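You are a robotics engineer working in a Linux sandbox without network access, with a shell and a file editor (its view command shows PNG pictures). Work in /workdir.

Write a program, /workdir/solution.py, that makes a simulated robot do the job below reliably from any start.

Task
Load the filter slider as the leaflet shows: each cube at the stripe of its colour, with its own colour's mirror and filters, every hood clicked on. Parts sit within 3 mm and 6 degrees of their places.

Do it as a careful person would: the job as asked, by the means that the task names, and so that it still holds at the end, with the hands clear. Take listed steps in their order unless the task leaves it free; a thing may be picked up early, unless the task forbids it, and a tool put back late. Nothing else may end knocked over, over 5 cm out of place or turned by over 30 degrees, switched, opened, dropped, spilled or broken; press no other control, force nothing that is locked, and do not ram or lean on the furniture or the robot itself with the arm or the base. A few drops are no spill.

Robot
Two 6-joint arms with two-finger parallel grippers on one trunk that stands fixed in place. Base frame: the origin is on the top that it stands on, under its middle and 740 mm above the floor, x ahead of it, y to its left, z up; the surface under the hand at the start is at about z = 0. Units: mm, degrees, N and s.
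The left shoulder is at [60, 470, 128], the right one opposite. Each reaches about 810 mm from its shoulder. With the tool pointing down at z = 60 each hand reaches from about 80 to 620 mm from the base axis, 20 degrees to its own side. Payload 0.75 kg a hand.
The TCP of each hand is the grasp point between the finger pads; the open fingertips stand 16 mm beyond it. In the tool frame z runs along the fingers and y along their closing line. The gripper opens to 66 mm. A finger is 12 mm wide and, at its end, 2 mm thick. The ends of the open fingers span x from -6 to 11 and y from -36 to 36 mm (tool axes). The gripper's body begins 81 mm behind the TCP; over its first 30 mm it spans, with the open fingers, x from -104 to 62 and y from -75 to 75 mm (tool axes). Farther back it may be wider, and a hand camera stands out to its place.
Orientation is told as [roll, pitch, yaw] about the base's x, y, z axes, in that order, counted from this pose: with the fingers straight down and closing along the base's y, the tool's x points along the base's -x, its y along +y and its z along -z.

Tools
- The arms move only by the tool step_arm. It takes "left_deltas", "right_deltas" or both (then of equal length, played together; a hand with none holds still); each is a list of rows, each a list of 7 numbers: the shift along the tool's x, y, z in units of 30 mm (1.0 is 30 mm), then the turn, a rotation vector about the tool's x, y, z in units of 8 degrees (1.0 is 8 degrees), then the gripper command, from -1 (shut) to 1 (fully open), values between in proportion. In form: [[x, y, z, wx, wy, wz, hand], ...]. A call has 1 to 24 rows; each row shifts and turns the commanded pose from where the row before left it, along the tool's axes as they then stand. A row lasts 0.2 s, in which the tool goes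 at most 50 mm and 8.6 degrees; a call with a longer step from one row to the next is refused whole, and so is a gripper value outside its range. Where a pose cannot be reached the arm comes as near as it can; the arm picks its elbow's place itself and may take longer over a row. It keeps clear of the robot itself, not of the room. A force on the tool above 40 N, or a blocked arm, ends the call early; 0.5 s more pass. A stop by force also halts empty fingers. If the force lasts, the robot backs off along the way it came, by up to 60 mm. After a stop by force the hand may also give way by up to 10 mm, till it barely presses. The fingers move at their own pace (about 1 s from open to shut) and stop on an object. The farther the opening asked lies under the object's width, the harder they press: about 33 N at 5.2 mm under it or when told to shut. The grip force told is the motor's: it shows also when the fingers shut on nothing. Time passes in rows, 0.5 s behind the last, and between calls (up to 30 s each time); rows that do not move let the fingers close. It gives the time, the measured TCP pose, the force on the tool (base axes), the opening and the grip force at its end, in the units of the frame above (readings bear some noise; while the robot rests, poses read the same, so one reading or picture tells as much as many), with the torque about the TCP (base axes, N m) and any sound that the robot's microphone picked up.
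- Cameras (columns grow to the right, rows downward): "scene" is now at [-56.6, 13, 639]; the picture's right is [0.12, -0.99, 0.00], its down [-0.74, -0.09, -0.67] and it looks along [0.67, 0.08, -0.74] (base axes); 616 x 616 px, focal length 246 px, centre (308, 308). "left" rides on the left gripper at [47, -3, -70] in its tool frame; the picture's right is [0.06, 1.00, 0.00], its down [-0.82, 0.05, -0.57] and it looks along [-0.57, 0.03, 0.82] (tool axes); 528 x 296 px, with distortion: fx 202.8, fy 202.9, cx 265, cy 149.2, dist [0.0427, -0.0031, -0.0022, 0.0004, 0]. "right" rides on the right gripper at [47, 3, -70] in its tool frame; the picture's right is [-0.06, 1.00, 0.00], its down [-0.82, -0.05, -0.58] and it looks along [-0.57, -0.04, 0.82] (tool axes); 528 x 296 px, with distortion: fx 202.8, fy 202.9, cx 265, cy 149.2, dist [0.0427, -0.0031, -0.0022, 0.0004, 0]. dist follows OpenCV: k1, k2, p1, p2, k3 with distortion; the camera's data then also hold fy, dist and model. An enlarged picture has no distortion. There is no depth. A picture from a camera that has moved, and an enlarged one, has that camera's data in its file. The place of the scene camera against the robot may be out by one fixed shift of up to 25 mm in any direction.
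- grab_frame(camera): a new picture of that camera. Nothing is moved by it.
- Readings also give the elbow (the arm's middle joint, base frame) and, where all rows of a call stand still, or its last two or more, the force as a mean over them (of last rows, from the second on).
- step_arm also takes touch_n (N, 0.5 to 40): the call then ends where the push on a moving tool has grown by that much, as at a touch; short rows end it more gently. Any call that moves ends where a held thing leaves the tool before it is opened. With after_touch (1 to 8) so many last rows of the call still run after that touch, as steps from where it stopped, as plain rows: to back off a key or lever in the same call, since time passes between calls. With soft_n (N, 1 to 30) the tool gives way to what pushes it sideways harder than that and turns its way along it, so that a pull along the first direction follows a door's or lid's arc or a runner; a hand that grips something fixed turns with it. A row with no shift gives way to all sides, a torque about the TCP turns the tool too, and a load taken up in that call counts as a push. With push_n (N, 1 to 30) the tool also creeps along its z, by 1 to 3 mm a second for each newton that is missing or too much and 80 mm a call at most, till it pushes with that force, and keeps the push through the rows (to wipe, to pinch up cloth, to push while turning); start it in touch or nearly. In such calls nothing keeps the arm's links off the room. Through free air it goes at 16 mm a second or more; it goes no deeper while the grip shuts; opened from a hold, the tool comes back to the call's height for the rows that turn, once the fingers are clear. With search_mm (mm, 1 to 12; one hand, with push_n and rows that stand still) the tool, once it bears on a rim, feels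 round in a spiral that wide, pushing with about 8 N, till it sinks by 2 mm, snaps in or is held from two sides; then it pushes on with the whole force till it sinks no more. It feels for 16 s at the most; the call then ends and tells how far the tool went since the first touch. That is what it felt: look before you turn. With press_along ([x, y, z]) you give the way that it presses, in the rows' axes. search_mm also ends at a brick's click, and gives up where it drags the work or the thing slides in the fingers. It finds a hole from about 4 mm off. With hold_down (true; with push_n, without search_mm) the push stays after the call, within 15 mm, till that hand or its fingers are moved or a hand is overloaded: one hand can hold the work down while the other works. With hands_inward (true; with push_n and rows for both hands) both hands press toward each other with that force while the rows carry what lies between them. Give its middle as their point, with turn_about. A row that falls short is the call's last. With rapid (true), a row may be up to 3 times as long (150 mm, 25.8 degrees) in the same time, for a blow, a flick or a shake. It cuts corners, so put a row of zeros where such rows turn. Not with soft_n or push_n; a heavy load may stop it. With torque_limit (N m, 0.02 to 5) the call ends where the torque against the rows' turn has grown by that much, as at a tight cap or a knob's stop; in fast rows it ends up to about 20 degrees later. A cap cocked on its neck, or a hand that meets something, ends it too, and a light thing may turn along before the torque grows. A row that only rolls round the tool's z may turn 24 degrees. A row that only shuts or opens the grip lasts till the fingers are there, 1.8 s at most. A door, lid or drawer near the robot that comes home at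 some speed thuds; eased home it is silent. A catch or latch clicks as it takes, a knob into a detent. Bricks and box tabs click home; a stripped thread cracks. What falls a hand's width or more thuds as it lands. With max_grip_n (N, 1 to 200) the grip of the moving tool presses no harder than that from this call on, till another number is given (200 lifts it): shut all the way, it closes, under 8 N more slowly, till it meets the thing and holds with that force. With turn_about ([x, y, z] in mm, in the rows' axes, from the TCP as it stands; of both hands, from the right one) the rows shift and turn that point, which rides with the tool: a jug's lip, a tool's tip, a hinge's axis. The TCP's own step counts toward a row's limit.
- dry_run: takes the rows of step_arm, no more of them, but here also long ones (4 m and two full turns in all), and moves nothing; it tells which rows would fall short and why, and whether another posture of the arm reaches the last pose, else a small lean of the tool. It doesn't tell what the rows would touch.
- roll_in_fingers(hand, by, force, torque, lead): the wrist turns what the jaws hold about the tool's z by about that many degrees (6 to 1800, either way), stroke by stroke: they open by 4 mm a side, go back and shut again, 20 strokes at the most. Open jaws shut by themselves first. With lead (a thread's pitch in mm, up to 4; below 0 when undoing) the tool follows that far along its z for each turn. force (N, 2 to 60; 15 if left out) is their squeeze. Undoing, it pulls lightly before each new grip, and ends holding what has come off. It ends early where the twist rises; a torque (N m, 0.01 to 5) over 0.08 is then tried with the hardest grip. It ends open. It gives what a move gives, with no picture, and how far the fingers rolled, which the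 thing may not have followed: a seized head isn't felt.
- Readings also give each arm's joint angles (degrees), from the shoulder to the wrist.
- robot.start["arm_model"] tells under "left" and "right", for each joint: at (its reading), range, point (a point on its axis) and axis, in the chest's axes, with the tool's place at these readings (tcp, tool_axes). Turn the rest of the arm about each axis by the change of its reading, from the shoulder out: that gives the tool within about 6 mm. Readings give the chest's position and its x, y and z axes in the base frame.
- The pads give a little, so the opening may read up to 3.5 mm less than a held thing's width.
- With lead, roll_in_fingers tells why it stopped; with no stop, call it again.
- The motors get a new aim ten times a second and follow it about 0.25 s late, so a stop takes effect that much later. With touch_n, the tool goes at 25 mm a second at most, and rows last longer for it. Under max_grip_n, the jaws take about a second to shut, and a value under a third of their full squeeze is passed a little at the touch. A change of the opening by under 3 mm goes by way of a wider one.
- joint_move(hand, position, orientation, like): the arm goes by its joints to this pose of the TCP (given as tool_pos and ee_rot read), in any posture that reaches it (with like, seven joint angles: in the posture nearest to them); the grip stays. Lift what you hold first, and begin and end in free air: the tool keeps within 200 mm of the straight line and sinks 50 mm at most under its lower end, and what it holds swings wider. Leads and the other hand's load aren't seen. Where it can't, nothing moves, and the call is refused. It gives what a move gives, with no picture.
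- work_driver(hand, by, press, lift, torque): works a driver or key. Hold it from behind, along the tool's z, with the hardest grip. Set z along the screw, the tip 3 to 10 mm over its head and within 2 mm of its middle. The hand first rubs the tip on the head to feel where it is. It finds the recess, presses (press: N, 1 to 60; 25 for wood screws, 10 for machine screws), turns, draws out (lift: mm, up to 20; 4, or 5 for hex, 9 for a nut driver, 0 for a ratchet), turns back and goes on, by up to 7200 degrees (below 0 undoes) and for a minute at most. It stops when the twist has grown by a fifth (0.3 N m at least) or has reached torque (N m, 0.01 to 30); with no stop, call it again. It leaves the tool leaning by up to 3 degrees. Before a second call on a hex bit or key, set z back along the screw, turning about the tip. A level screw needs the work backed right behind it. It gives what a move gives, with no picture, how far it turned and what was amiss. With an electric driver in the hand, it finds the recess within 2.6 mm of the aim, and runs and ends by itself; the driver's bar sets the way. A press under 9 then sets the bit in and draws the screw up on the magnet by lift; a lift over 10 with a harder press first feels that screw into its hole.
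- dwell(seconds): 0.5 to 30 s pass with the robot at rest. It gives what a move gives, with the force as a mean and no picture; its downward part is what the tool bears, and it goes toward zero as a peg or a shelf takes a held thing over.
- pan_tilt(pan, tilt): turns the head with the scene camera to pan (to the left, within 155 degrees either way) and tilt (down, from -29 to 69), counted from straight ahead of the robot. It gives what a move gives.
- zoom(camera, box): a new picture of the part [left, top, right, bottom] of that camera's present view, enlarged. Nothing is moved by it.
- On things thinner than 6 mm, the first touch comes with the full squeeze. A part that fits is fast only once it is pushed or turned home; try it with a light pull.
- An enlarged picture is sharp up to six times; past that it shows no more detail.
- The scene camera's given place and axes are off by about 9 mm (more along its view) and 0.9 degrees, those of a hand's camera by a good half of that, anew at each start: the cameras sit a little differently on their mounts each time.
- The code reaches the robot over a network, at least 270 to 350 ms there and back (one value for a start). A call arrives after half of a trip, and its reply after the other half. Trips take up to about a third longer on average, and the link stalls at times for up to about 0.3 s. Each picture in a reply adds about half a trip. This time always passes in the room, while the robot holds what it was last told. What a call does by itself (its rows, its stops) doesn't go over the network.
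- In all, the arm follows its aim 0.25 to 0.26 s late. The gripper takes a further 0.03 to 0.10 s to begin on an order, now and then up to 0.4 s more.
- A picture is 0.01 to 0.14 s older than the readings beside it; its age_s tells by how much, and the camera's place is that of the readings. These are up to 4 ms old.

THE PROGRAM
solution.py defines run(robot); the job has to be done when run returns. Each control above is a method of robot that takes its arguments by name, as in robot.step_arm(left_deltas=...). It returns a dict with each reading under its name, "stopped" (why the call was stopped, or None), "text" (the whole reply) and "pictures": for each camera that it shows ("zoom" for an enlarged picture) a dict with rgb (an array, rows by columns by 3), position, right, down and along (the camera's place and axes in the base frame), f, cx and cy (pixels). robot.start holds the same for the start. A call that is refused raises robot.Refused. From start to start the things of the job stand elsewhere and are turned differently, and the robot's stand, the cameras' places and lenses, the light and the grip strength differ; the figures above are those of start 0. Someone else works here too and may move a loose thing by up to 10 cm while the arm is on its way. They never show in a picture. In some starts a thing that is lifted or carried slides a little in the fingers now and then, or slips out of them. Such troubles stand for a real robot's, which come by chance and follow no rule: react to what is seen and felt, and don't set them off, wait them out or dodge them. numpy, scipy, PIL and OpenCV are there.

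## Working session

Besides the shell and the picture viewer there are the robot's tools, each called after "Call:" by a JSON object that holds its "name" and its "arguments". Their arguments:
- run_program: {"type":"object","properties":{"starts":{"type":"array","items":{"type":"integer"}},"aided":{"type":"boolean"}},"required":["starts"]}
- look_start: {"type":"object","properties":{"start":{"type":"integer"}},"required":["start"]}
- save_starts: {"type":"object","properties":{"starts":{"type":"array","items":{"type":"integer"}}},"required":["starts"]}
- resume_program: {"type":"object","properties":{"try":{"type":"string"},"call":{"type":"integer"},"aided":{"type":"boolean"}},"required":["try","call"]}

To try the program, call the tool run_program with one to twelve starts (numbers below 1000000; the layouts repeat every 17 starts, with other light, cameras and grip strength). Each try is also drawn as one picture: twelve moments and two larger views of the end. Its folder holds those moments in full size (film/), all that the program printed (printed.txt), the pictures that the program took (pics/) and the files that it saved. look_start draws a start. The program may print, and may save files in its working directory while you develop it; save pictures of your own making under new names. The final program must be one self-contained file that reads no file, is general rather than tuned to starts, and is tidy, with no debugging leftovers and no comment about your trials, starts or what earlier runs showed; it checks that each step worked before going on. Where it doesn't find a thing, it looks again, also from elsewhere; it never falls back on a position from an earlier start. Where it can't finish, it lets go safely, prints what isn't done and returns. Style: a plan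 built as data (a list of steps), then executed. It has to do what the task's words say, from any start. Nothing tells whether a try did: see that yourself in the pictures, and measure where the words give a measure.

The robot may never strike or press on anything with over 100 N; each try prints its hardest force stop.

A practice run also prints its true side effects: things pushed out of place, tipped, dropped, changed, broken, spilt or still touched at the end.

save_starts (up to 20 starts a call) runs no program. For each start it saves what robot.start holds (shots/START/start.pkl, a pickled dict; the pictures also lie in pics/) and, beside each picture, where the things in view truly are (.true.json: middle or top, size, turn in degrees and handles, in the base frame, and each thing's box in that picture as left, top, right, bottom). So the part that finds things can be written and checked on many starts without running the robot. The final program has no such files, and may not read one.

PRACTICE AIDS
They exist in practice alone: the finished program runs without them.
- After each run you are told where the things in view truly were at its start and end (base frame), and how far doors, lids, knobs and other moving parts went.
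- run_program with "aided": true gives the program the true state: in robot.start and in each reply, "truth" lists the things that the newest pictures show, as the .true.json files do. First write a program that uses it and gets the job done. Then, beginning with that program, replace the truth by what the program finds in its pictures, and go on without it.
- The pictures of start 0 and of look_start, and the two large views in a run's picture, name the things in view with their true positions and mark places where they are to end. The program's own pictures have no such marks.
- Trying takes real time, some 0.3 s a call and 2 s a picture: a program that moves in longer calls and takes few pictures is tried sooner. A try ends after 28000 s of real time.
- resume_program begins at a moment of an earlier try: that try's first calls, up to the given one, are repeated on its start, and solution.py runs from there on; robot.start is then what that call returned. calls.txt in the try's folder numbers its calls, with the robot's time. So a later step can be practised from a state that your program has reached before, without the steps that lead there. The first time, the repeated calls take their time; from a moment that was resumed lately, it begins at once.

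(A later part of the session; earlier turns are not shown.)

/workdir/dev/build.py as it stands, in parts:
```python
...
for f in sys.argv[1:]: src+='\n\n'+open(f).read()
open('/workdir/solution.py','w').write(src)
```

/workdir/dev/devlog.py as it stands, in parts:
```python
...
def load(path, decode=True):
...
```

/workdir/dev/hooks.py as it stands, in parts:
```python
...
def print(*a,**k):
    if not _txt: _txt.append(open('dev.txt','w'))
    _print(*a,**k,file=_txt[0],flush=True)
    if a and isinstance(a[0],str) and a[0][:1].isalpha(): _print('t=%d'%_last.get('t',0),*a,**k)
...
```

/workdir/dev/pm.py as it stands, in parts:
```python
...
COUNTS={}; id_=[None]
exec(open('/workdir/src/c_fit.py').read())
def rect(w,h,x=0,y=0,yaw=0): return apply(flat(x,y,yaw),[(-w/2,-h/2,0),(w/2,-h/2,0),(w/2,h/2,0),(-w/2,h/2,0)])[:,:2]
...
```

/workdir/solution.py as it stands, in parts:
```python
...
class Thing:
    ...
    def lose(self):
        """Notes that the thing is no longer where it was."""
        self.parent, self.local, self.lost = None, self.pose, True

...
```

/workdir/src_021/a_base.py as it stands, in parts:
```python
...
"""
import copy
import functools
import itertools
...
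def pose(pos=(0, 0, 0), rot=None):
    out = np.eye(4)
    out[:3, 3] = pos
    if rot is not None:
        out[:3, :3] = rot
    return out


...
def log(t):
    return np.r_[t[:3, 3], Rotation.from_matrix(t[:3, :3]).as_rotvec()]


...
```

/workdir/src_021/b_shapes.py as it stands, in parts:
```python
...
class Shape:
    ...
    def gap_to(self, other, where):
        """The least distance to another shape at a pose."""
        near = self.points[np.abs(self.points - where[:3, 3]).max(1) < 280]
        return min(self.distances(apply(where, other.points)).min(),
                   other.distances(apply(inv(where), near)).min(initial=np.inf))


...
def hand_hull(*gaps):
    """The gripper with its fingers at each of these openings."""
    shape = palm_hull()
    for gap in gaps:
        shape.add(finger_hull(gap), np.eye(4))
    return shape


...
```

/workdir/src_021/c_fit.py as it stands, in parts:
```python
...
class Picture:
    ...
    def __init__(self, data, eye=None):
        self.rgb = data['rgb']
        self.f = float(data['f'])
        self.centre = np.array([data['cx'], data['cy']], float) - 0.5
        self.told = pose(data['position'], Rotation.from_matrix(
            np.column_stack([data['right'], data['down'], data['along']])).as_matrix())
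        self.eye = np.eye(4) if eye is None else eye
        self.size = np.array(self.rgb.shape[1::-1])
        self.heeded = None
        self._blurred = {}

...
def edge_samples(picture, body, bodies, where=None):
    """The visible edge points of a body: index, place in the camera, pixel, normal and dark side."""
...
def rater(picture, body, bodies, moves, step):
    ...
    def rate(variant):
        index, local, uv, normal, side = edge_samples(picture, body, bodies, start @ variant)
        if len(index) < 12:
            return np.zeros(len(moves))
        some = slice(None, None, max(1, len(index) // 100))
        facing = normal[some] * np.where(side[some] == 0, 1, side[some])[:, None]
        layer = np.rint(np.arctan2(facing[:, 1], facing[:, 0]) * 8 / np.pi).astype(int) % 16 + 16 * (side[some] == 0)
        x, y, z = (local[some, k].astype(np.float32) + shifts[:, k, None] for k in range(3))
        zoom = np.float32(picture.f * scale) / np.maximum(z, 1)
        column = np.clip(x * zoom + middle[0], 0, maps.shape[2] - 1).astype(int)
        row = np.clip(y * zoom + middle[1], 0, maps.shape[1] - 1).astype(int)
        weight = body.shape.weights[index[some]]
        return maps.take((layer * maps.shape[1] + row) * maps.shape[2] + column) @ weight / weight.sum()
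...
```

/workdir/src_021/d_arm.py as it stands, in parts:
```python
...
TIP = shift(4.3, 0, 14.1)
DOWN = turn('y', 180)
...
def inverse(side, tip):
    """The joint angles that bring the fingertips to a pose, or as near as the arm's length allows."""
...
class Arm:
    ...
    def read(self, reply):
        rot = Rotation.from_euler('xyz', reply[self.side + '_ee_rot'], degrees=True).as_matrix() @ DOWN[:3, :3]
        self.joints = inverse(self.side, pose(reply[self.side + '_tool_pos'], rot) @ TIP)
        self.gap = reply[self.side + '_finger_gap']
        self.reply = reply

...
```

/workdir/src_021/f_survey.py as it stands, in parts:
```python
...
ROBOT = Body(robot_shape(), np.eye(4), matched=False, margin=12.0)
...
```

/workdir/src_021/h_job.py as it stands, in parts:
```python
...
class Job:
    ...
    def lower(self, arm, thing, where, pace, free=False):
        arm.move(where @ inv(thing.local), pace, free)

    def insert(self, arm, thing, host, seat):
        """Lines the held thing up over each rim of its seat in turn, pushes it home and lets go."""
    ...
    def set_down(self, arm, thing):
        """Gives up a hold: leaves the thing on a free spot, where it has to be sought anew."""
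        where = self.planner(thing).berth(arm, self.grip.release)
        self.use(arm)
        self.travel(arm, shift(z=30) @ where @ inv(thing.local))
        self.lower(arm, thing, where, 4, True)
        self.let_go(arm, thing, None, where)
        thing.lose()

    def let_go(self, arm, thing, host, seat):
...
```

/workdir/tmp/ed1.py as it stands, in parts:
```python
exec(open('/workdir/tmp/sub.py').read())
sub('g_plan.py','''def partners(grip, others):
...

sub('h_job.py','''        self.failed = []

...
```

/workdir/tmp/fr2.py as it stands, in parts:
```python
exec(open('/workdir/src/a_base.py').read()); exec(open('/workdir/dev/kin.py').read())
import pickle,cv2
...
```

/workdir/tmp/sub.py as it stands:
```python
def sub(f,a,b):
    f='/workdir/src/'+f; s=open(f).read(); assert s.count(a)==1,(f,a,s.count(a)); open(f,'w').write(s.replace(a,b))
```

```bash
cd /workdir; awk '/> lay left blue cube/,/> take left blue cube P\[ 0.   0.  13.7|FOUND blue/' runs/021_start247/dev.txt | cut -c1-200 | head -40; echo ......; grep -n -B16 -A3 "stays 12" runs/021_start247/dev.txt | cut -c1-200; echo ....; head -30 runs/021_start247/dev.txt | cut -c1-220
```

```text
  > lay left blue cube  t=549
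       lower miss [-0.92 -1.32 -0.68 -0.09 -0.1   0.22] t 562 gap 55.5 F [0.9, -3.5, 0.5]
       lower miss [ 0.23 -0.87 -0.28 -0.08  0.01 -0.25] t 564 gap 55.5 F [0.6, -5.4, 1.8]
  > take left blue cube P[ 0.  0. 13. -0.  0. -1.] w 56 t=569
      49 see blue cube 337/411 t 574 gap 65.8 F [3.0, -9.5, -1.9]
      50 see blue cube 369/441 t 577 gap 65.8 F [0.2, -2.9, 4.6]
       settle True 0s [ 0.18  0.72  0.8  -0.04 -0.04 -0.01]
      51 see blue cube 334/407 t 580 gap 65.8 F [0.0, 0.7, 2.0]
       settle True 0s [-1.05  0.69 -0.89  0.1  -0.16 -0.18]
     held 52 held 147/233 [ 0.95 -0.01 -0.5   0.33 -0.11 -0.28] gap 55.4 offsets [ 0.86 -1.19  0.74 -1.84  0.65 -3.13]
  > insert left blue cube slider  t=587
blue cube: the left arm was stopped: stopped in row 6 (left hand): the held thing left the tool; the commanded pose is now the measured one
  > regroup cube blue t=594
     map [('slider', [293.0, 84.0, 0.0]), ('rack', [217.0, 310.0, 0.0]), ('leaflet', [492.0, 74.0, 0.0]), ('blue cube', 'lost'), ('hood', [299.0, -60.0, 0.0]), ('hood', [459.0, -204.0, 0.0]), ('hood',
  > hunt blue cube t=604
     HUNT 53 [115.33  -0.03] 5 views 1937/2289=0.85 [112.21  -2.93  14.91] tilt 0 truth [([114.0, -3.0, 18.0], 0)] 23s
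     FOUND blue cube [112.21  -2.93   0.  ] up [0. 0. 1.]
......
278-     held 114 held 240/422 [0.01 0.83 1.17 0.31 0.01 0.04] gap 54.9 offsets [-0.83 -0.01  0.36  3.86 -0.81 -2.71]
279-DROP hood at [ 363.2  -339.17  168.48] lean 104
280-    SOUND heard: thud
281-blue hood: FAKE drop
282-  > regroup hood blue t=1483
283-     map [('slider', [292.0, 83.0, 0.0]), ('rack', [215.0, 308.0, 0.0]), ('leaflet', [494.0, 75.0, 0.0]), ('hood', 'lost')]
284-  > hunt hood t=1494
285-     HUNT 115 [ 366.95 -344.38] 5 views 0/0=0.00 [ 0.   0.  18.5] tilt 0 truth [] 0s
286-     HUNT 116 [ 191.38 -365.02] 5 views 891/1079=0.83 [ 186.67 -357.29   27.66] tilt 90 truth [([188.0, -362.0, 28.0], 90)] 8s
287-     FOUND hood [ 178.08 -340.9    28.19] up [-1. -0. -0.]
288-  > take right hood R[ 0.  0. 13.  1.  0.  0.] w 56 t=1594
289-      117 see hood 101/108 t 1614 gap 65.6 F [0.5, 0.0, 4.3]
290-      118 see hood 64/68 t 1618 gap 65.6 F [3.6, 4.4, 0.9]
291-       settle True 0s [ 0.41  0.18  0.31 -0.12 -0.04 -0.14]
292-      119 see hood 113/122 t 1620 gap 65.6 F [0.7, 1.2, 4.3]
293-       settle False 7s [ -0.43  -0.22 -11.69   0.59  -0.36  -0.05]
294:blue hood: the right hand stays 12 mm short of its goal
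295-  > regroup hood blue t=1629
296-     map [('slider', [292.0, 83.0, 0.0]), ('rack', [215.0, 308.0, 0.0]), ('leaflet', [494.0, 75.0, 0.0]), ('hood', 'lost')]
297-  > hunt hood t=1639
....
  > do cube red t=18
  > take left red cube P[ 0.   0.  14.4  0.   0.3 -1. ] w 56 t=18
      1 see red cube 387/459 t 66 gap 66.0 F [-10.5, 14.8, -3.5]
      2 see red cube 5/429 t 71 gap 66.0 F [-7.2, 11.9, 0.1]
red cube: the red cube does not show where it was expected
  > regroup cube red t=70
     map [('slider', [293.0, 78.0, 0.0]), ('rack', [216.0, 303.0, 0.0]), ('leaflet', [492.0, 68.0, 0.0]), ('red cube', [386.0, -124.0, 0.0]), ('green cube', [333.0, -454.0, 0.0]), ('blue cube', [317.0, -275.0, 0.0]), ('h
  > take right red cube P[ 0.  0. 13.  0.  0. -1.] w 56 t=82
      3 see red cube 412/478 t 106 gap 66.1 F [-0.9, -0.7, 1.0]
      4 see red cube 345/408 t 110 gap 66.1 F [9.4, 10.6, -1.2]
       settle True 0s [ 0.6  -0.09 -0.78 -0.34  0.11 -0.  ]
      5 see red cube 347/407 t 113 gap 66.1 F [0.6, 0.5, 4.0]
       settle True 1s [ 0.52  0.61 -1.17 -0.4   0.08 -0.09]
     held 6 held 165/233 [ 0.14  1.19 -1.23  0.45 -0.46 -0.03] gap 55.4 offsets [-0.81 -0.23  0.38  2.79 -1.08 -1.9 ]
  > lay right red cube  t=122
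       lower miss [ 0.82  0.01 -0.04  0.09 -0.13 -0.12] t 139 gap 55.4 F [-1.3, -4.5, 1.2]
       lower miss [ 0.49 -0.    1.29  0.11 -0.06  0.33] t 141 gap 55.4 F [-1.9, -6.5, 2.3]
  > take left red cube P[ 0.  0. 13. -0. -0. -1.] w 56 t=146
      7 see red cube 347/418 t 162 gap 66.0 F [-4.3, 17.5, -3.9]
      8 see red cube 344/409 t 165 gap 66.0 F [0.7, 0.7, 2.6]
       settle True 0s [-0.04  0.02 -1.07  0.07  0.25  0.08]
      9 see red cube 342/409 t 168 gap 66.0 F [0.9, -0.8, 4.3]
       settle True 0s [ 0.13 -0.76 -0.46 -0.    0.03  0.3 ]
     held 10 held 128/229 [0.06 0.17 0.95 0.23 0.22 0.14] gap 55.4 offsets [ 1.25 -0.7  -0.08 -2.28  1.04 -2.03]
  > insert left red cube slider  t=175
      11 see slider 98/99 354/408 t 182 gap 55.4 F [-7.5, 9.5, -2.1]
      12 see slider 81/83 334/408 t 185 gap 55.4 F [8.5, -10.8, -4.1]
       lower miss [-0.77  0.46  0.51 -0.14 -0.21 -0.04] t 188 gap 55.4 F [3.7, -3.9, 1.5]
       settle True 2s [ 0.18  0.24 -0.1  -0.24 -0.31  0.17]
      13 see slider 48/62 313/408 t 191 gap 55.4 F [0.9, -1.6, 0.2]
```

```bash
cd /workdir; cat > tmp/lg.py <<'E'
import sys; sys.path.insert(0,'/workdir/dev')
import devlog as dl, numpy as np
np.set_printoptions(precision=1,suppress=True,linewidth=200)
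L=dl.load('/workdir/runs/%s/log.pkl'%sys.argv[1],decode=False); a,b=map(float,sys.argv[2:4])
for k,(n,kw,r) in enumerate(L):
    if isinstance(r,dict) and a<=r.get('time',-1)<=b:
        s='left' if 'left_deltas' in kw or kw.get('hand')=='left' or kw.get('camera')=='left' else 'right'
        print(k,n,s,len(kw.get(s+'_deltas',[])),r['time'],r.get(s+'_tool_pos'),r.get(s+'_ee_rot'),'F',r.get(s+'_force'),'gap',r.get(s+'_finger_gap'),r.get(s+'_grasp_force'),r.get(s+'_joint angles'),r['stopped'] or '',[l for l in r['text'].split('\n') if 'heard' in l or 'short' in l or 'clear' in l or 'reach' in l])
E
python tmp/lg.py 021_start247 579 598 | cut -c1-330; python tmp/lg.py 021_start247 1619 1632 | cut -c1-420
```

```text
462 step_arm left 5 580.0 [169.3, -49.7, 46.0] [2.4, 0.3, -94.0] F [0.0, 0.7, 2.0] gap 65.8 0.0 [79.0, 40.2, 0.0, 63.9, -2.5, 75.6, -14.4]  []
466 step_arm left 7 583.0 [169.2, -50.3, 20.9] [2.3, 0.4, -93.8] F [0.1, -0.5, 3.6] gap 65.8 0.0 [79.0, 42.0, 0.0, 65.6, -2.5, 72.3, -14.0]  []
468 step_arm left 2 584.8 [169.1, -50.3, 20.6] [2.3, 0.5, -93.8] F [0.0, 4.5, 5.6] gap 55.4 32.7 [79.0, 42.1, 0.0, 65.6, -2.4, 72.3, -14.0]  []
470 step_arm left 10 587.7 [167.9, -48.5, 54.5] [2.1, 1.3, -93.5] F [0.5, -3.6, -8.0] gap 55.4 33.1 [79.1, 40.2, 0.0, 62.2, -2.5, 78.3, -14.0]  []
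473 step_arm left 6 594.5 [167.4, -49.5, 142.0] [2.2, 1.5, -92.7] F [1.3, -12.2, 4.2] gap 0.0 25.8 [79.3, 38.7, 0.0, 48.1, -2.5, 94.1, -13.7] stopped in row 6 (left hand): the held thing left the tool; the commanded pose is now the measured one []
475 step_arm left 10 597.4 [166.8, -49.0, 179.4] [2.2, 1.8, -92.2] F [-3.7, 20.6, -7.6] gap 0.0 25.9 [79.3, 40.7, 0.0, 37.3, -2.6, 103.3, -13.5]  []
1228 step_arm right 4 1620.1 [191.4, -364.2, 75.8] [-0.7, -5.0, -63.1] F [0.7, 1.2, 4.3] gap 65.6 0.0 [44.2, -27.6, 0.0, 146.9, -5.1, 63.0, 109.7]  []
1232 step_arm right 8 1622.7 [192.1, -363.4, 57.8] [-0.9, -5.0, -63.1] F [0.4, -0.1, 5.3] gap 65.6 0.1 [44.1, -24.6, 0.0, 148.8, -5.2, 58.2, 110.1]  ["right hand out of reach, approached as far as the arm can: row 5 (row 5: the arm would meet the robot's body; short by 5.0 mm and 0.0 degrees)"]
1234 step_arm right 2 1623.8 [192.0, -363.5, 57.7] [-0.9, -5.0, -63.1] F [-0.3, -1.0, 5.3] gap 65.6 0.1 [44.1, -24.6, 0.0, 148.9, -5.2, 58.2, 110.1]  ["right hand out of reach, approached as far as the arm can: row 1 (row 1: the arm would meet the robot's body; short by 10.0 mm and 2.0 degrees)"]
1236 step_arm right 2 1624.8 [191.9, -363.6, 57.5] [-0.9, -5.0, -63.1] F [-0.6, -0.9, 4.0] gap 65.6 0.0 [44.1, -24.6, 0.0, 148.9, -5.2, 58.2, 110.1]  ["right hand out of reach, approached as far as the arm can: row 1 (row 1: the arm would meet the robot's body; short by 5.0 mm and 2.0 degrees)"]
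1238 step_arm right 2 1626.1 [192.2, -363.3, 56.8] [-0.9, -5.2, -62.4] F [-1.6, -2.2, -0.5] gap 65.6 0.1 [44.5, -24.4, 0.0, 149.0, -5.5, 58.0, 110.0]  []
1240 step_arm right 2 1627.3 [192.0, -363.4, 56.3] [-1.0, -5.5, -62.6] F [-2.3, -1.3, -0.3] gap 65.6 0.1 [44.7, -24.2, 0.0, 149.0, -5.8, 58.0, 110.5]  []
1242 step_arm right 2 1628.6 [191.8, -364.0, 55.9] [-1.2, -5.6, -63.2] F [2.2, 2.6, -3.3] gap 65.6 0.1 [44.7, -24.1, 0.0, 149.0, -5.8, 58.1, 111.1]  []
1244 step_arm right 2 1629.9 [191.8, -364.1, 56.0] [-1.2, -5.6, -62.8] F [1.7, 2.6, -4.1] gap 65.6 0.1 [44.6, -24.1, 0.0, 149.0, -5.8, 58.1, 110.6]  []
```

```bash
cd /workdir; cat > tmp/sc1.py <<'E'
exec(open('/workdir/tmp/sv.py').read())
import re
H=hand_hull()
for run in sorted(glob.glob('/workdir/runs/0[12][0-9]_*')):
    if run.split('/')[-1][:3] not in ('015','016','018','020','021'): continue
    try: L=dl.load(run+'/log.pkl',decode=False)
    except Exception: continue
    best=(1e9,)
    for n,kw,r in L:
        if n=='step_arm' and isinstance(r,dict):
            s='left' if 'left_deltas' in kw else 'right'
            rot=Rotation.from_euler('xyz',r[s+'_ee_rot'],degrees=True).as_matrix()@DOWN[:3,:3]; tip=pose(r[s+'_tool_pos'],rot)@TIP
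            g=ROBOT.shape.gap_to(H,tip); q=inverse(s,tip)
            if 'would meet' in r['text']: print('   MEET',run[-12:],r['time'],s,tip[:3,3],q,'gap %.0f'%g,re.findall(r'would meet [^;]*',r['text'])[:1])
            elif g<best[0]: best=(g,r['time'],tip[:3,3],q)
    print(run[-12:],'%.0f'%best[0],*best[1:])
E
python tmp/sc1.py
```

```text
015_start200 16 122.4 [ 197.  -369.4  101.5] [ 33.8 -34.1 142.5   1.9  69.4   9. ]
015_start201 1 133.0 [ 195.5 -434.8   99.6] [ 15.6 -37.9 145.   -1.   74.4  16.6]
015_start202 62 284.7 [207.2 311.9 116.4] [-49.4 -21.6 131.    2.2  72.9  11.8]
015_start203 6 1046.6 [109.6  31.1 105.9] [ -81.8   18.2   86.3   -2.6   75.9 -110.5]
015_start205 4 601.6 [129.1 356.5  48.5] [-60.3 -20.5 146.5   0.9  69.4  10.7]
015_start206 4 517.3 [174.9 358.4  65.2] [-51.2 -25.  144.8   5.   67.2  31.7]
016_start204 31 876.9 [143.6  46.1  12.8] [ 81.9  40.3  67.5  -2.1  72.1 -34.9]
016_start207 22 210.3 [ 168.1 -337.9  103.4] [ 44.2 -27.3 138.3   4.7  75.2  31.7]
016_start208 7 380.7 [181.7  14.5  77.6] [ 77.4  29.1  74.5  -2.6  73.5 -64.4]
016_start209 21 1423.8 [130.4   6.8 103.9] [-81.2  24.6  76.6   0.8  80.  -78.6]
016_start210 10 676.5 [207.3 489.5  77.2] [  3.1 -27.4 144.    3.2  71.9   3.1]
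016_start211 11 138.6 [  96.  -318.3   52.1] [ 72.8 -22.2 145.8   2.8  65.2  13.5]
016_start212 22 743.6 [192.  -22.3  80.8] [-77.8  31.9  69.3   5.6  77.3  84.3]
016_start213 7 650.3 [177.9 372.4  52.5] [-36.  -25.2 147.6  -2.4  63.9 -22.9]
018_start230 -1 1528.4 [ 71.8  83.2 106.4] [-88.6   7.6 101.2   1.7  69.5 -54.8]
018_start231 9 1665.0 [216.2 480.3  68. ] [  5.2 -30.8 147.5  -0.9  64.7  -8.7]
   MEET 020_start240 1324.4 right [ -69.1 -384.1   83.5] [ 115.   -23.3  144.4   23.5   78.5 -133.8] gap 11 ["would meet the robot's body"]
   MEET 020_start240 1564.3 left [-135.9   48.9  129.6] [-114.7   21.4   76.6    0.5   81.8 -111.6] gap 21 ["would meet the robot's body"]
   MEET 020_start240 1573.2 left [-96.8 118.8 156.9] [-113.7    7.2   91.9    0.4   82.7  -62. ] gap 45 ["would meet the robot's body"]
   MEET 020_start240 1575.6 left [-98.9 124.9 134.9] [-114.5    7.    96.5    0.6   78.1  -62.8] gap 25 ["would meet the robot's body"]
   MEET 020_start240 1634.4 left [-130.9   48.5  130.3] [-114.1   21.2   76.9    0.4   82.  -111. ] gap 22 ["would meet the robot's body"]
   MEET 020_start240 1643.0 left [-97.4 120.8 146.9] [-113.9    7.9   92.9    0.3   81.9  -62.4] gap 34 ["would meet the robot's body"]
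   MEET 020_start240 1645.5 left [-98.2 127.8 126.8] [-114.5    7.5   97.4    0.5   77.6  -63.6] gap 16 ["would meet the robot's body"]
020_start240 9 1636.2 [-141.3   51.5  117.9] [-115.3   23.    76.4    0.3   82.2 -113. ]
020_start241 8 291.4 [ 224.1 -286.9  110.9] [  -8.6   -0.7  157.2   75.8   84.8 -143.6]
020_start242 19 1876.0 [ 95.3  65.6 120.8] [-78.6  18.5  84.5 -11.4  87.5 -42. ]
020_start243 17 657.7 [ 216.7 -311.6  134. ] [ 39.  -35.9 138.9   6.8  62.8 153.4]
021_start244 26 572.2 [159.4 259.6  71.4] [ -66.3  -17.8  137.1    2.5   60.3 -157.2]
021_start245 11 175.1 [  96.7 -317.    52.7] [ 72.1 -22.7 145.9   3.2  64.7  13.3]
021_start246 16 1680.9 [153.3 -53.6 110.2] [-82.2  37.9  53.1   6.   87.9  -9.9]
   MEET 021_start247 1622.7 right [ 190.5 -360.8   43.4] [ 44.2 -24.7 148.9  -5.3  58.2 110.2] gap 16 ["would meet the robot's body"]
   MEET 021_start247 1623.8 right [ 190.4 -360.9   43.3] [ 44.2 -24.7 149.   -5.3  58.2 110.2] gap 16 ["would meet the robot's body"]
   MEET 021_start247 1624.8 right [ 190.3 -361.    43.1] [ 44.2 -24.7 149.   -5.3  58.1 110.2] gap 16 ["would meet the robot's body"]
021_start247 -5 727.4 [96.4  2.6 93.7] [-83.1  28.   73.3  -4.6  83.2 -48.1]
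```

```bash
cd /workdir; python - <<'E'
exec(open('/workdir/tmp/sub.py').read())
sub('h_job.py','''        self.lower(arm, thing, where, 4, True)
        self.let_go(arm, thing, None, where)
        thing.lose()
''','''        with contextlib.suppress(Trouble):
            # A stop on the way down means that the thing already rests on something.
            self.lower(arm, thing, where, 4)
        self.let_go(arm, thing, None, where)
        thing.lose()
''')
sub('a_base.py','import copy\n','import contextlib\nimport copy\n')
E
python dev/build.py; cat > tmp/lint.py <<'E'
import ast,re,collections
s=open('/workdir/solution.py').read(); t=ast.parse(s)
print('lines',s.count('\n'),'long',[i+1 for i,l in enumerate(s.split('\n')) if len(l)>120])
names=collections.Counter(re.findall(r'[A-Za-z_]\w*',re.sub(r'""".*?"""','',s,flags=re.S)))
print('once',[n for n,c in names.items() if c==1 and any((isinstance(x,(ast.FunctionDef,ast.ClassDef)) and x.name==n) or (isinstance(x,ast.Name) and isinstance(x.ctx,ast.Store) and x.id==n) or (isinstance(x,ast.alias) and x.name==n) or (isinstance(x,ast.arg) and x.arg==n) for x in ast.walk(t))])
for f in ast.walk(t):
    if isinstance(f,ast.FunctionDef):
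        st={x.id for x in ast.walk(f) if isinstance(x,ast.Name) and isinstance(x.ctx,ast.Store)}|{a.arg for a in f.args.args}
        ld={x.id for x in ast.walk(f) if isinstance(x,ast.Name) and isinstance(x.ctx,ast.Load)}
        if st-ld-{'_','self'}: print(f.name,st-ld-{'_','self'})
import builtins
defined={x.id for x in ast.walk(t) if isinstance(x,ast.Name) and isinstance(x.ctx,ast.Store)}|{x.name for x in ast.walk(t) if isinstance(x,(ast.FunctionDef,ast.ClassDef,ast.ExceptHandler))}|{x.arg for x in ast.walk(t) if isinstance(x,ast.arg)}|{(x.asname or x.name) for x in ast.walk(t) if isinstance(x,ast.alias)}|set(dir(builtins))
print('undefined',{x.id for x in ast.walk(t) if isinstance(x,ast.Name)}-defined)
st={x.attr for x in ast.walk(t) if isinstance(x,ast.Attribute) and isinstance(x.ctx,ast.Store)}; ld={x.attr for x in ast.walk(t) if isinstance(x,ast.Attribute) and isinstance(x.ctx,ast.Load)}
print('attr never read',st-ld)
print([l.strip() for l in s.split('\n') if '# ' in l and '-----' not in l])
E
python tmp/lint.py; python -c "import solution"; rm -rf src_022; cp -r src src_022
```

```text
lines 2018 long []
once ['numpy', '__str__', 'run']
rater {'uv'}
rate {'uv'}
undefined set()
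attr never read set()
["# Seen at a slant, a cube's sides lose their colour.", '# Seen edge on, a slide in the fingers hardly shows; where the foot met the rim tells it.', '# A stop on the way down means that the thing already rests on something.']
```

```bash
cd /workdir; python - <<'E'
exec(open('/workdir/tmp/sub.py').read())
sub('c_fit.py','index, local, uv, normal, side = edge_samples(picture, body, bodies, start @ variant)','index, local, _, normal, side = edge_samples(picture, body, bodies, start @ variant)')
E
python dev/build.py; python tmp/lint.py; rm -rf src_022; cp -r src src_022; md5sum solution.py
```

```text
lines 2018 long []
once ['numpy', '__str__', 'run']
undefined set()
attr never read set()
["# Seen at a slant, a cube's sides lose their colour.", '# Seen edge on, a slide in the fingers hardly shows; where the foot met the rim tells it.', '# A stop on the way down means that the thing already rests on something.']
3657b4a0cb0f6fc3e1553c135b9f4e27  solution.py
```

Call:
{"name": "run_program", "arguments": {"starts": [308,309,310,311,312,313,314,315]}}

```text
start 308: the program ran to its end; ended at 1181 s after 598 calls; force stops 0; side effects: none; picture: runs/022_start308/film.png
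truly, at the start (base frame, mm): filter slider middle [252.0, 0.0, 13.0], turned -178.0 degrees; filter cube middle [229.0, -263.0, 18.0], turned 156.0 degrees; mirror middle [185.0, 298.0, 27.0], turned -82.0 degrees; narrow filter middle [241.0, 246.0, 27.0], turned -82.0 degrees; wide filter middle [233.0, 305.0, 27.0], turned -82.0 degrees; filter cube middle [214.0, -427.0, 18.0], turned -68.0 degrees; mirror middle [289.0, 252.0, 27.0], turned -82.0 degrees; narrow filter middle [177.0, 358.0, 27.0], turned -82.0 degrees; wide filter middle [272.0, 371.0, 27.0], turned -82.0 degrees; filter cube middle [126.0, -153.0, 18.0], turned -125.0 degrees; mirror middle [224.0, 364.0, 27.0], turned -82.0 degrees; narrow filter middle [280.0, 312.0, 27.0], turned -82.0 degrees; wide filter middle [194.0, 239.0, 27.0], turned -82.0 degrees; light hood middle [281.0, -172.0, 19.0], turned 4.0 degrees; light hood middle [351.0, -274.0, 19.0], turned -125.0 degrees; light hood middle [495.0, -340.0, 19.0], turned -88.0 degrees
truly, at the end (base frame, mm): filter slider middle [253.0, 0.0, 13.0], turned -178.0 degrees; filter cube middle [344.0, -3.0, 27.0], turned -178.0 degrees; filter cube middle [266.0, -6.0, 27.0], turned -178.0 degrees; filter cube middle [188.0, -8.0, 27.0], turned -178.0 degrees; light hood middle [188.0, -8.0, 58.0], turned -178.0 degrees; light hood middle [266.0, -6.0, 58.0], turned 2.0 degrees; light hood middle [344.0, -3.0, 58.0], turned 1.0 degrees; optics holder middle [231.0, 306.0, 9.0], turned -82.0 degrees
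blue cube: the blue cube does not show where it was expected
The slider is loaded.

start 309: the program ran to its end; ended at 1107 s after 559 calls; force stops 0; side effects: none; picture: runs/022_start309/film.png
truly, at the start (base frame, mm): filter slider middle [222.0, 9.0, 13.0], turned -60.0 degrees; filter cube middle [186.0, -336.0, 18.0], turned 15.0 degrees; mirror middle [280.0, 255.0, 27.0], turned -59.0 degrees; narrow filter middle [352.0, 228.0, 27.0], turned -59.0 degrees; wide filter middle [321.0, 280.0, 27.0], turned -59.0 degrees; filter cube middle [291.0, -384.0, 18.0], turned 156.0 degrees; mirror middle [393.0, 253.0, 27.0], turned -59.0 degrees; narrow filter middle [249.0, 307.0, 27.0], turned -59.0 degrees; wide filter middle [331.0, 356.0, 27.0], turned -59.0 degrees; filter cube middle [205.0, -189.0, 18.0], turned 179.0 degrees; mirror middle [290.0, 331.0, 27.0], turned -59.0 degrees; narrow filter middle [362.0, 305.0, 27.0], turned -59.0 degrees; wide filter middle [310.0, 204.0, 27.0], turned -59.0 degrees; light hood middle [415.0, -174.0, 19.0], turned -155.0 degrees; light hood middle [387.0, -318.0, 19.0], turned 124.0 degrees; light hood middle [518.0, -347.0, 19.0], turned -118.0 degrees
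truly, at the end (base frame, mm): filter slider middle [222.0, 9.0, 13.0], turned -60.0 degrees; filter cube middle [181.0, 91.0, 27.0], turned -60.0 degrees; narrow filter middle [171.0, 107.0, 37.0], turned 30.0 degrees; filter cube middle [221.0, 24.0, 27.0], turned -60.0 degrees; mirror middle [220.0, 19.0, 37.0], turned -105.0 degrees; filter cube middle [260.0, -43.0, 27.0], turned -60.0 degrees; narrow filter middle [250.0, -27.0, 37.0], turned 30.0 degrees; light hood middle [260.0, -43.0, 58.0], turned 120.0 degrees; light hood middle [221.0, 24.0, 58.0], turned 31.0 degrees; light hood middle [181.0, 91.0, 58.0], turned 120.0 degrees; optics holder middle [321.0, 280.0, 9.0], turned -59.0 degrees
The slider is loaded.

start 310: the program ran to its end; ended at 1241 s after 576 calls; force stops 0; side effects: none; picture: runs/022_start310/film.png
truly, at the start (base frame, mm): filter slider middle [149.0, 115.0, 13.0], turned 99.0 degrees; filter cube middle [167.0, -105.0, 18.0], turned -35.0 degrees; mirror middle [292.0, 312.0, 27.0], turned -100.0 degrees; narrow filter middle [329.0, 244.0, 27.0], turned -100.0 degrees; wide filter middle [340.0, 303.0, 27.0], turned -100.0 degrees; filter cube middle [144.0, -308.0, 18.0], turned 25.0 degrees; mirror middle [376.0, 236.0, 27.0], turned -100.0 degrees; narrow filter middle [303.0, 371.0, 27.0], turned -100.0 degrees; wide filter middle [398.0, 354.0, 27.0], turned -100.0 degrees; filter cube middle [263.0, -127.0, 18.0], turned -159.0 degrees; mirror middle [350.0, 362.0, 27.0], turned -100.0 degrees; narrow filter middle [387.0, 295.0, 27.0], turned -100.0 degrees; wide filter middle [281.0, 253.0, 27.0], turned -100.0 degrees; light hood middle [338.0, 6.0, 19.0], turned 55.0 degrees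; light hood middle [368.0, -120.0, 19.0], turned -72.0 degrees; light hood middle [410.0, -203.0, 19.0], turned -4.0 degrees
truly, at the end (base frame, mm): filter slider middle [149.0, 115.0, 13.0], turned 99.0 degrees; filter cube middle [157.0, 25.0, 27.0], turned 99.0 degrees; wide filter middle [138.0, 22.0, 37.0], turned 99.0 degrees; filter cube middle [144.0, 102.0, 27.0], turned 99.0 degrees; mirror middle [147.0, 106.0, 37.0], turned 54.0 degrees; wide filter middle [126.0, 99.0, 37.0], turned 99.0 degrees; filter cube middle [132.0, 178.0, 27.0], turned 99.0 degrees; mirror middle [135.0, 182.0, 37.0], turned 54.0 degrees; narrow filter middle [135.0, 160.0, 37.0], turned -171.0 degrees; light hood middle [132.0, 178.0, 58.0], turned 100.0 degrees; light hood middle [144.0, 102.0, 58.0], turned 9.0 degrees; light hood middle [157.0, 25.0, 58.0], turned 9.0 degrees; optics holder middle [339.0, 303.0, 9.0], turned -100.0 degrees
green cube: the slider does not show where it was expected
The slider is loaded.

start 311: the program ran to its end; ended at 1368 s after 686 calls; force stops 0; side effects: none; picture: runs/022_start311/film.png
truly, at the start (base frame, mm): filter slider middle [354.0, 107.0, 13.0], turned -90.0 degrees; filter cube middle [309.0, -226.0, 18.0], turned 7.0 degrees; mirror middle [289.0, 386.0, 27.0], turned -97.0 degrees; narrow filter middle [330.0, 320.0, 27.0], turned -97.0 degrees; wide filter middle [337.0, 380.0, 27.0], turned -97.0 degrees; filter cube middle [297.0, -349.0, 18.0], turned 49.0 degrees; mirror middle [378.0, 315.0, 27.0], turned -97.0 degrees; narrow filter middle [296.0, 445.0, 27.0], turned -97.0 degrees; wide filter middle [392.0, 434.0, 27.0], turned -97.0 degrees; filter cube middle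 [324.0, -112.0, 18.0], turned 163.0 degrees; mirror middle [344.0, 440.0, 27.0], turned -97.0 degrees; narrow filter middle [385.0, 374.0, 27.0], turned -97.0 degrees; wide filter middle [282.0, 326.0, 27.0], turned -97.0 degrees; light hood middle [506.0, -110.0, 19.0], turned -23.0 degrees; light hood middle [594.0, -197.0, 19.0], turned -82.0 degrees; light hood middle [543.0, -358.0, 19.0], turned 81.0 degrees
truly, at the end (base frame, mm): filter slider middle [354.0, 107.0, 13.0], turned -90.0 degrees; filter cube middle [360.0, 198.0, 27.0], turned -90.0 degrees; mirror middle [357.0, 194.0, 37.0], turned -135.0 degrees; narrow filter middle [360.0, 217.0, 37.0], turned 0.0 degrees; wide filter middle [379.0, 198.0, 37.0], turned -90.0 degrees; filter cube middle [361.0, 120.0, 27.0], turned -90.0 degrees; mirror middle [357.0, 117.0, 37.0], turned -134.0 degrees; narrow filter middle [360.0, 139.0, 37.0], turned -1.0 degrees; wide filter middle [379.0, 120.0, 37.0], turned -90.0 degrees; filter cube middle [361.0, 42.0, 27.0], turned -90.0 degrees; mirror middle [358.0, 38.0, 37.0], turned -135.0 degrees; narrow filter middle [360.0, 60.0, 37.0], turned 0.0 degrees; wide filter middle [380.0, 43.0, 37.0], turned -90.0 degrees; light hood middle [361.0, 42.0, 58.0], turned -180.0 degrees; light hood middle [361.0, 120.0, 58.0], turned 91.0 degrees; light hood middle [360.0, 198.0, 58.0], turned -89.0 degrees
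The slider is loaded.

start 312: the program ran to its end; ended at 1272 s after 595 calls; force stops 0; side effects: none; picture: runs/022_start312/film.png
truly, at the start (base frame, mm): filter slider middle [190.0, 166.0, 13.0], turned -91.0 degrees; filter cube middle [253.0, -207.0, 18.0], turned -16.0 degrees; mirror middle [206.0, 425.0, 27.0], turned -93.0 degrees; narrow filter middle [251.0, 363.0, 27.0], turned -93.0 degrees; wide filter middle [254.0, 423.0, 27.0], turned -93.0 degrees; filter cube middle [389.0, -288.0, 18.0], turned -176.0 degrees; mirror middle [299.0, 361.0, 27.0], turned -93.0 degrees; narrow filter middle [209.0, 485.0, 27.0], turned -93.0 degrees; wide filter middle [305.0, 481.0, 27.0], turned -93.0 degrees; filter cube middle [201.0, -42.0, 18.0], turned 157.0 degrees; mirror middle [257.0, 483.0, 27.0], turned -93.0 degrees; narrow filter middle [302.0, 421.0, 27.0], turned -93.0 degrees; wide filter middle [203.0, 365.0, 27.0], turned -93.0 degrees; light hood middle [338.0, -81.0, 19.0], turned 77.0 degrees; light hood middle [432.0, -54.0, 19.0], turned -25.0 degrees; light hood middle [356.0, -173.0, 19.0], turned 48.0 degrees
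truly, at the end (base frame, mm): filter slider middle [190.0, 165.0, 13.0], turned -91.0 degrees; filter cube middle [198.0, 256.0, 27.0], turned -91.0 degrees; filter cube middle [196.0, 178.0, 27.0], turned -91.0 degrees; mirror middle [193.0, 174.0, 37.0], turned -136.0 degrees; wide filter middle [215.0, 177.0, 37.0], turned -91.0 degrees; filter cube middle [194.0, 100.0, 27.0], turned -91.0 degrees; narrow filter middle [194.0, 119.0, 37.0], turned -1.0 degrees; light hood middle [194.0, 100.0, 58.0], turned -1.0 degrees; light hood middle [196.0, 178.0, 58.0], turned 179.0 degrees; light hood middle [198.0, 256.0, 58.0], turned -91.0 degrees; optics holder middle [254.0, 423.0, 9.0], turned -93.0 degrees; leaflet middle [457.0, 265.0, 133.0], turned -92.0 degrees
The slider is loaded.

start 313: the program ran to its end; ended at 1280 s after 600 calls; force stops 0; side effects: none; picture: runs/022_start313/film.png
truly, at the start (base frame, mm): filter slider middle [209.0, 116.0, 13.0], turned -94.0 degrees; filter cube middle [109.0, -152.0, 18.0], turned -64.0 degrees; mirror middle [244.0, 408.0, 27.0], turned -78.0 degrees; narrow filter middle [304.0, 360.0, 27.0], turned -78.0 degrees; wide filter middle [291.0, 418.0, 27.0], turned -78.0 degrees; filter cube middle [98.0, -311.0, 18.0], turned -120.0 degrees; mirror middle [351.0, 370.0, 27.0], turned -78.0 degrees; narrow filter middle [232.0, 467.0, 27.0], turned -78.0 degrees; wide filter middle [326.0, 487.0, 27.0], turned -78.0 degrees; filter cube middle [315.0, 46.0, 18.0], turned 154.0 degrees; mirror middle [279.0, 477.0, 27.0], turned -78.0 degrees; narrow filter middle [338.0, 428.0, 27.0], turned -78.0 degrees; wide filter middle [257.0, 349.0, 27.0], turned -78.0 degrees;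 light hood middle [342.0, -39.0, 19.0], turned -98.0 degrees; light hood middle [458.0, -122.0, 19.0], turned 10.0 degrees; light hood middle [331.0, -205.0, 19.0], turned -176.0 degrees
truly, at the end (base frame, mm): filter slider middle [209.0, 116.0, 13.0], turned -94.0 degrees; filter cube middle [221.0, 206.0, 27.0], turned -94.0 degrees; narrow filter middle [222.0, 225.0, 37.0], turned -4.0 degrees; wide filter middle [240.0, 205.0, 37.0], turned -94.0 degrees; filter cube middle [216.0, 129.0, 27.0], turned -94.0 degrees; mirror middle [212.0, 125.0, 37.0], turned -139.0 degrees; wide filter middle [235.0, 127.0, 37.0], turned -94.0 degrees; filter cube middle [210.0, 51.0, 27.0], turned -94.0 degrees; narrow filter middle [211.0, 70.0, 37.0], turned -4.0 degrees; light hood middle [210.0, 51.0, 58.0], turned 86.0 degrees; light hood middle [216.0, 129.0, 58.0], turned -94.0 degrees; light hood middle [221.0, 206.0, 58.0], turned 87.0 degrees; optics holder middle [291.0, 418.0, 9.0], turned -78.0 degrees
The slider is loaded.

start 314: the program ran to its end; ended at 1060 s after 525 calls; force stops 0; side effects: none; picture: runs/022_start314/film.png
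truly, at the start (base frame, mm): filter slider middle [288.0, -10.0, 13.0], turned 18.0 degrees; filter cube middle [236.0, -344.0, 18.0], turned 150.0 degrees; mirror middle [395.0, 265.0, 27.0], turned -114.0 degrees; narrow filter middle [414.0, 191.0, 27.0], turned -114.0 degrees; wide filter middle [438.0, 246.0, 27.0], turned -114.0 degrees; filter cube middle [257.0, -488.0, 18.0], turned 103.0 degrees; mirror middle [458.0, 171.0, 27.0], turned -114.0 degrees; narrow filter middle [419.0, 320.0, 27.0], turned -114.0 degrees; wide filter middle [507.0, 281.0, 27.0], turned -114.0 degrees; filter cube middle [177.0, -204.0, 18.0], turned 53.0 degrees; mirror middle [463.0, 300.0, 27.0], turned -114.0 degrees; narrow filter middle [482.0, 226.0, 27.0], turned -114.0 degrees; wide filter middle [370.0, 210.0, 27.0], turned -114.0 degrees; light hood middle [533.0, -93.0, 19.0], turned 94.0 degrees; light hood middle [467.0, -289.0, 19.0], turned -90.0 degrees; light hood middle [451.0, -406.0, 19.0], turned -45.0 degrees
truly, at the end (base frame, mm): filter slider middle [288.0, -10.0, 13.0], turned 18.0 degrees; filter cube middle [199.0, -32.0, 27.0], turned 18.0 degrees; mirror middle [204.0, -34.0, 37.0], turned -27.0 degrees; narrow filter middle [182.0, -38.0, 37.0], turned 108.0 degrees; wide filter middle [193.0, -14.0, 37.0], turned 18.0 degrees; filter cube middle [274.0, -8.0, 27.0], turned 18.0 degrees; mirror middle [279.0, -10.0, 37.0], turned -27.0 degrees; wide filter middle [269.0, 10.0, 37.0], turned 17.0 degrees; filter cube middle [348.0, 16.0, 27.0], turned 18.0 degrees; narrow filter middle [330.0, 10.0, 37.0], turned 107.0 degrees; wide filter middle [343.0, 33.0, 37.0], turned 18.0 degrees; light hood middle [348.0, 16.0, 58.0], turned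 108.0 degrees; light hood middle [274.0, -8.0, 58.0], turned -72.0 degrees; light hood middle [199.0, -32.0, 58.0], turned -72.0 degrees; optics holder middle [437.0, 246.0, 9.0], turned -113.0 degrees
The slider is loaded.

start 315: the program ran to its end; ended at 1163 s after 546 calls; force stops 0; side effects: none; picture: runs/022_start315/film.png
truly, at the start (base frame, mm): filter slider middle [305.0, 81.0, 13.0], turned -1.0 degrees; filter cube middle [315.0, -271.0, 18.0], turned -15.0 degrees; mirror middle [171.0, 313.0, 27.0], turned -97.0 degrees; narrow filter middle [211.0, 247.0, 27.0], turned -97.0 degrees; wide filter middle [218.0, 307.0, 27.0], turned -97.0 degrees; filter cube middle [329.0, -449.0, 18.0], turned 33.0 degrees; mirror middle [259.0, 241.0, 27.0], turned -97.0 degrees; narrow filter middle [178.0, 372.0, 27.0], turned -97.0 degrees; wide filter middle [274.0, 360.0, 27.0], turned -97.0 degrees; filter cube middle [402.0, -33.0, 18.0], turned -157.0 degrees; mirror middle [226.0, 366.0, 27.0], turned -97.0 degrees; narrow filter middle [266.0, 301.0, 27.0], turned -97.0 degrees; wide filter middle [163.0, 253.0, 27.0], turned -97.0 degrees; light hood middle [299.0, -63.0, 19.0], turned 8.0 degrees; light hood middle [458.0, -207.0, 19.0], turned 56.0 degrees; light hood middle [497.0, -348.0, 19.0], turned -114.0 degrees
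truly, at the end (base frame, mm): filter slider middle [305.0, 80.0, 13.0], turned -1.0 degrees; filter cube middle [215.0, 87.0, 27.0], turned 0.0 degrees; filter cube middle [293.0, 87.0, 27.0], turned -1.0 degrees; wide filter middle [293.0, 106.0, 37.0], turned 0.0 degrees; filter cube middle [371.0, 86.0, 27.0], turned 0.0 degrees; light hood middle [371.0, 86.0, 58.0], turned 0.0 degrees; light hood middle [293.0, 87.0, 58.0], turned 0.0 degrees; light hood middle [215.0, 87.0, 58.0], turned 180.0 degrees; optics holder middle [218.0, 307.0, 9.0], turned -97.0 degrees
The slider is loaded.
```

```bash
cd /workdir; ls runs/022_start308 runs/022_start308/film; ls runs/022_start308/pics | head -5; ls runs/022_start308/pics | wc -l; cat dev/ov.py dev/ps.py; head -3 runs/022_start308/calls.txt; grep -c . runs/022_start308/calls.txt
```

```text
runs/022_start308:
calls.txt
film
film.png
pics
printed.txt
solution.py

runs/022_start308/film:
00_0s.png
01_56s.png
02_97s.png
03_140s.png
04_201s.png
05_279s.png
06_394s.png
07_549s.png
08_762s.png
09_892s.png
10_1052s.png
11_1181s.png
000_left.json
000_left.png
000_right.json
000_right.png
000_scene.json
394
import sys,cv2,glob; sys.path.insert(0,'/workdir/dev'); import devlog as dl
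ims=[]
for a in sys.argv[3:]:
    r,ns=a.split(':'); d=sorted(glob.glob('/workdir/runs/%s'%(r if '_' in r else '*_start'+r)))[-1]
    ims+=[cv2.imread('%s/ov/%03d.jpg'%(d,int(n)))[...,::-1] for n in ns.split(',')]
dl.sheet(ims,int(sys.argv[1]),'/workdir/tmp/a.png',float(sys.argv[2]))
"""contact sheet of a run's own pictures, by call number: ps.py RUN COLS SCALE n,n,n"""
import sys,cv2,numpy as np,glob,os
def picmap(run):
    calls=[int(l.split()[0]) for l in open(f'/workdir/runs/{run}/calls.txt') if 'zoom' in l or 'grab' in l]
    fs=sorted((f for f in glob.glob(f'/workdir/runs/{run}/pics/*.png') if not os.path.basename(f).startswith('000_')),key=lambda f:int(os.path.basename(f).split('_')[0]))
    assert len(calls)==len(fs),(len(calls),len(fs))
    return dict(zip(calls,fs))
if __name__=='__main__':
    run,cols,sc=sys.argv[1],int(sys.argv[2]),float(sys.argv[3])
    m=picmap(run); ims=[]
    for n in sys.argv[4].split(','):
        im=cv2.imread(m[int(n)]); im=cv2.resize(im,(int(528*sc),int(296*sc)),interpolation=cv2.INTER_AREA)
        for c,w in (((0,0,0),3),((255,255,255),1)): cv2.putText(im,n,(4,16),0,.5,c,w,cv2.LINE_AA)
        ims.append(im)
    while len(ims)%cols: ims.append(ims[0]*0)
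    cv2.imwrite('/workdir/tmp/a.png',np.vstack([np.hstack(ims[k:k+cols]) for k in range(0,len(ims),cols)]))
1 1.1 s joint_move
2 4.9 s step_arm
3 6.2 s joint_move
598
```

View /workdir/runs/022_start308/film.png

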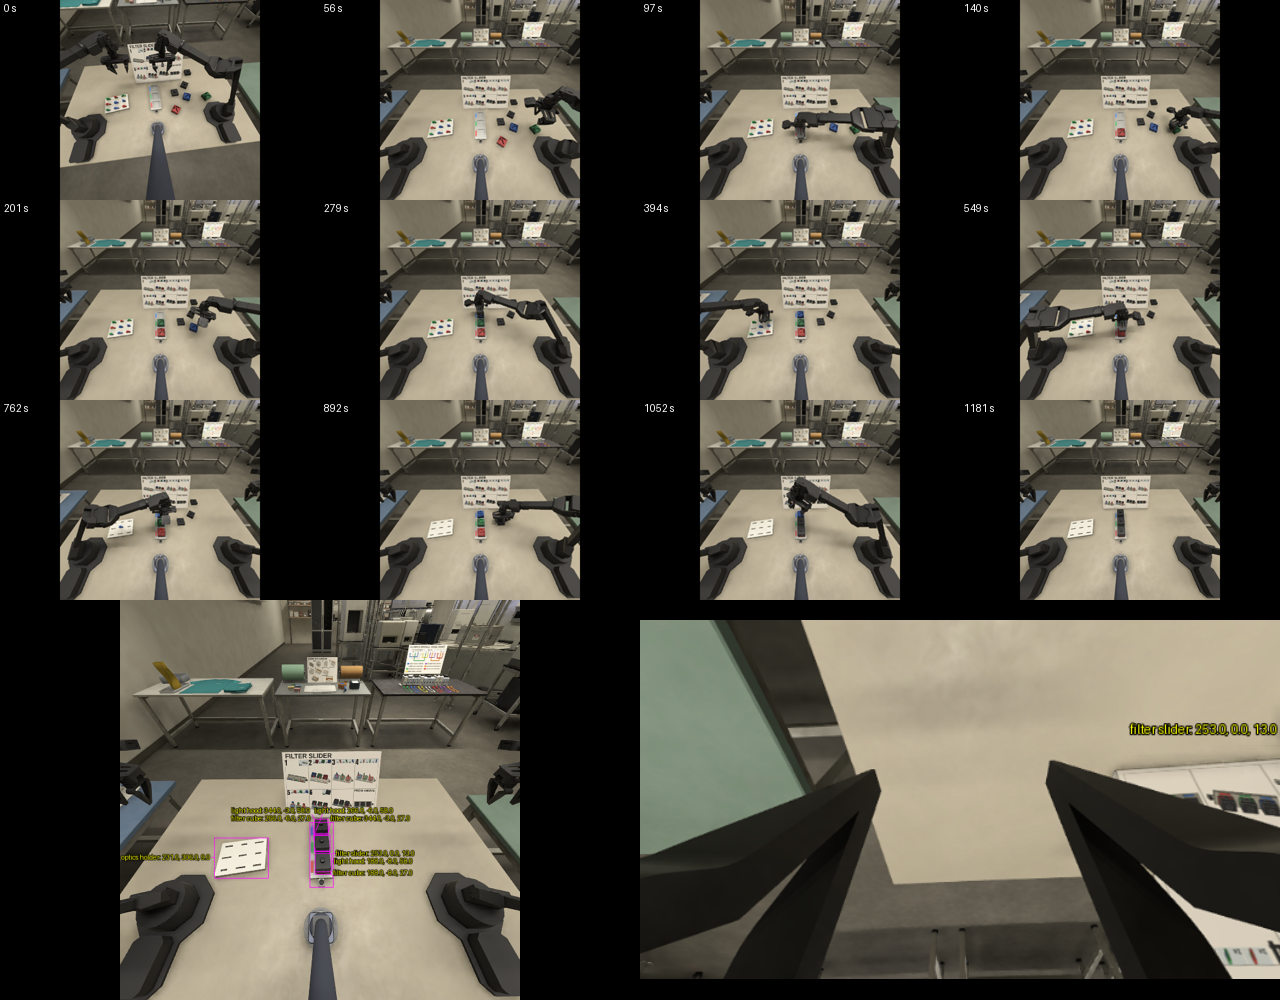

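```bash
cd /workdir; cat runs/022_start308/pics/100_*.json | head -c 600; echo; cat > dev/fin.py <<'E'
"""fin.py RUNNO start:x,y,yaw ... : the inspection pictures of the three wide filters and three hoods of clean runs"""
import sys,cv2,json,glob,os,numpy as np
rows=[]
for a in sys.argv[2:]:
    s,p=a.split(':'); x,y,yaw=map(float,p.split(',')); run=f'/workdir/runs/{sys.argv[1]}_start{s}'
    fs=sorted((f for f in glob.glob(run+'/pics/*.png') if not os.path.basename(f).startswith('000_')),key=lambda f:int(os.path.basename(f).split('_')[0]))
    on=[]
    for f in fs:
        d=json.load(open(f[:-4]+'.json')); im=cv2.imread(f); h,w=im.shape[:2]
        if w==h: on.append(None); continue
        P=np.array(d['position']); r=np.array(d['along'])+np.array(d['right'])*(w/2-d['cx'])/d['f']+np.array(d['down'])*(h/2-d['cy'])/d['f']
        q=(P+r*(40-P[2])/r[2])[:2]-(x,y); c,sn=np.cos(np.radians(yaw)),np.sin(np.radians(yaw))
        on.append(abs(c*q[0]+sn*q[1]+13)<135 and abs(-sn*q[0]+c*q[1]-6)<55 and P[2]<230)
    seq=[(f,o) for f,o in zip(fs,on) if o is not None]
    last=[f for k,(f,o) in enumerate(seq) if o and (k+1==len(seq) or not seq[k+1][1])]
    ims=[cv2.resize(cv2.imread(f),(264,148),interpolation=cv2.INTER_AREA) for f in last[-6:]]
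    for c,w in (((0,0,0),3),((255,255,255),1)): cv2.putText(ims[0],'%s (%d)'%(s,len(last)),(4,16),0,.5,c,w,cv2.LINE_AA)
    rows.append(np.hstack(ims))
cv2.imwrite('/workdir/tmp/a.png',np.vstack(rows))
E
python dev/fin.py 022 308:252,0,-178 309:222,9,-60 310:149,115,99 311:354,107,-90 312:190,166,-91 313:209,116,-94 314:288,-10,18 315:305,81,-1
```

```text
cat: 'runs/022_start308/pics/100_*.json': No such file or directory
```

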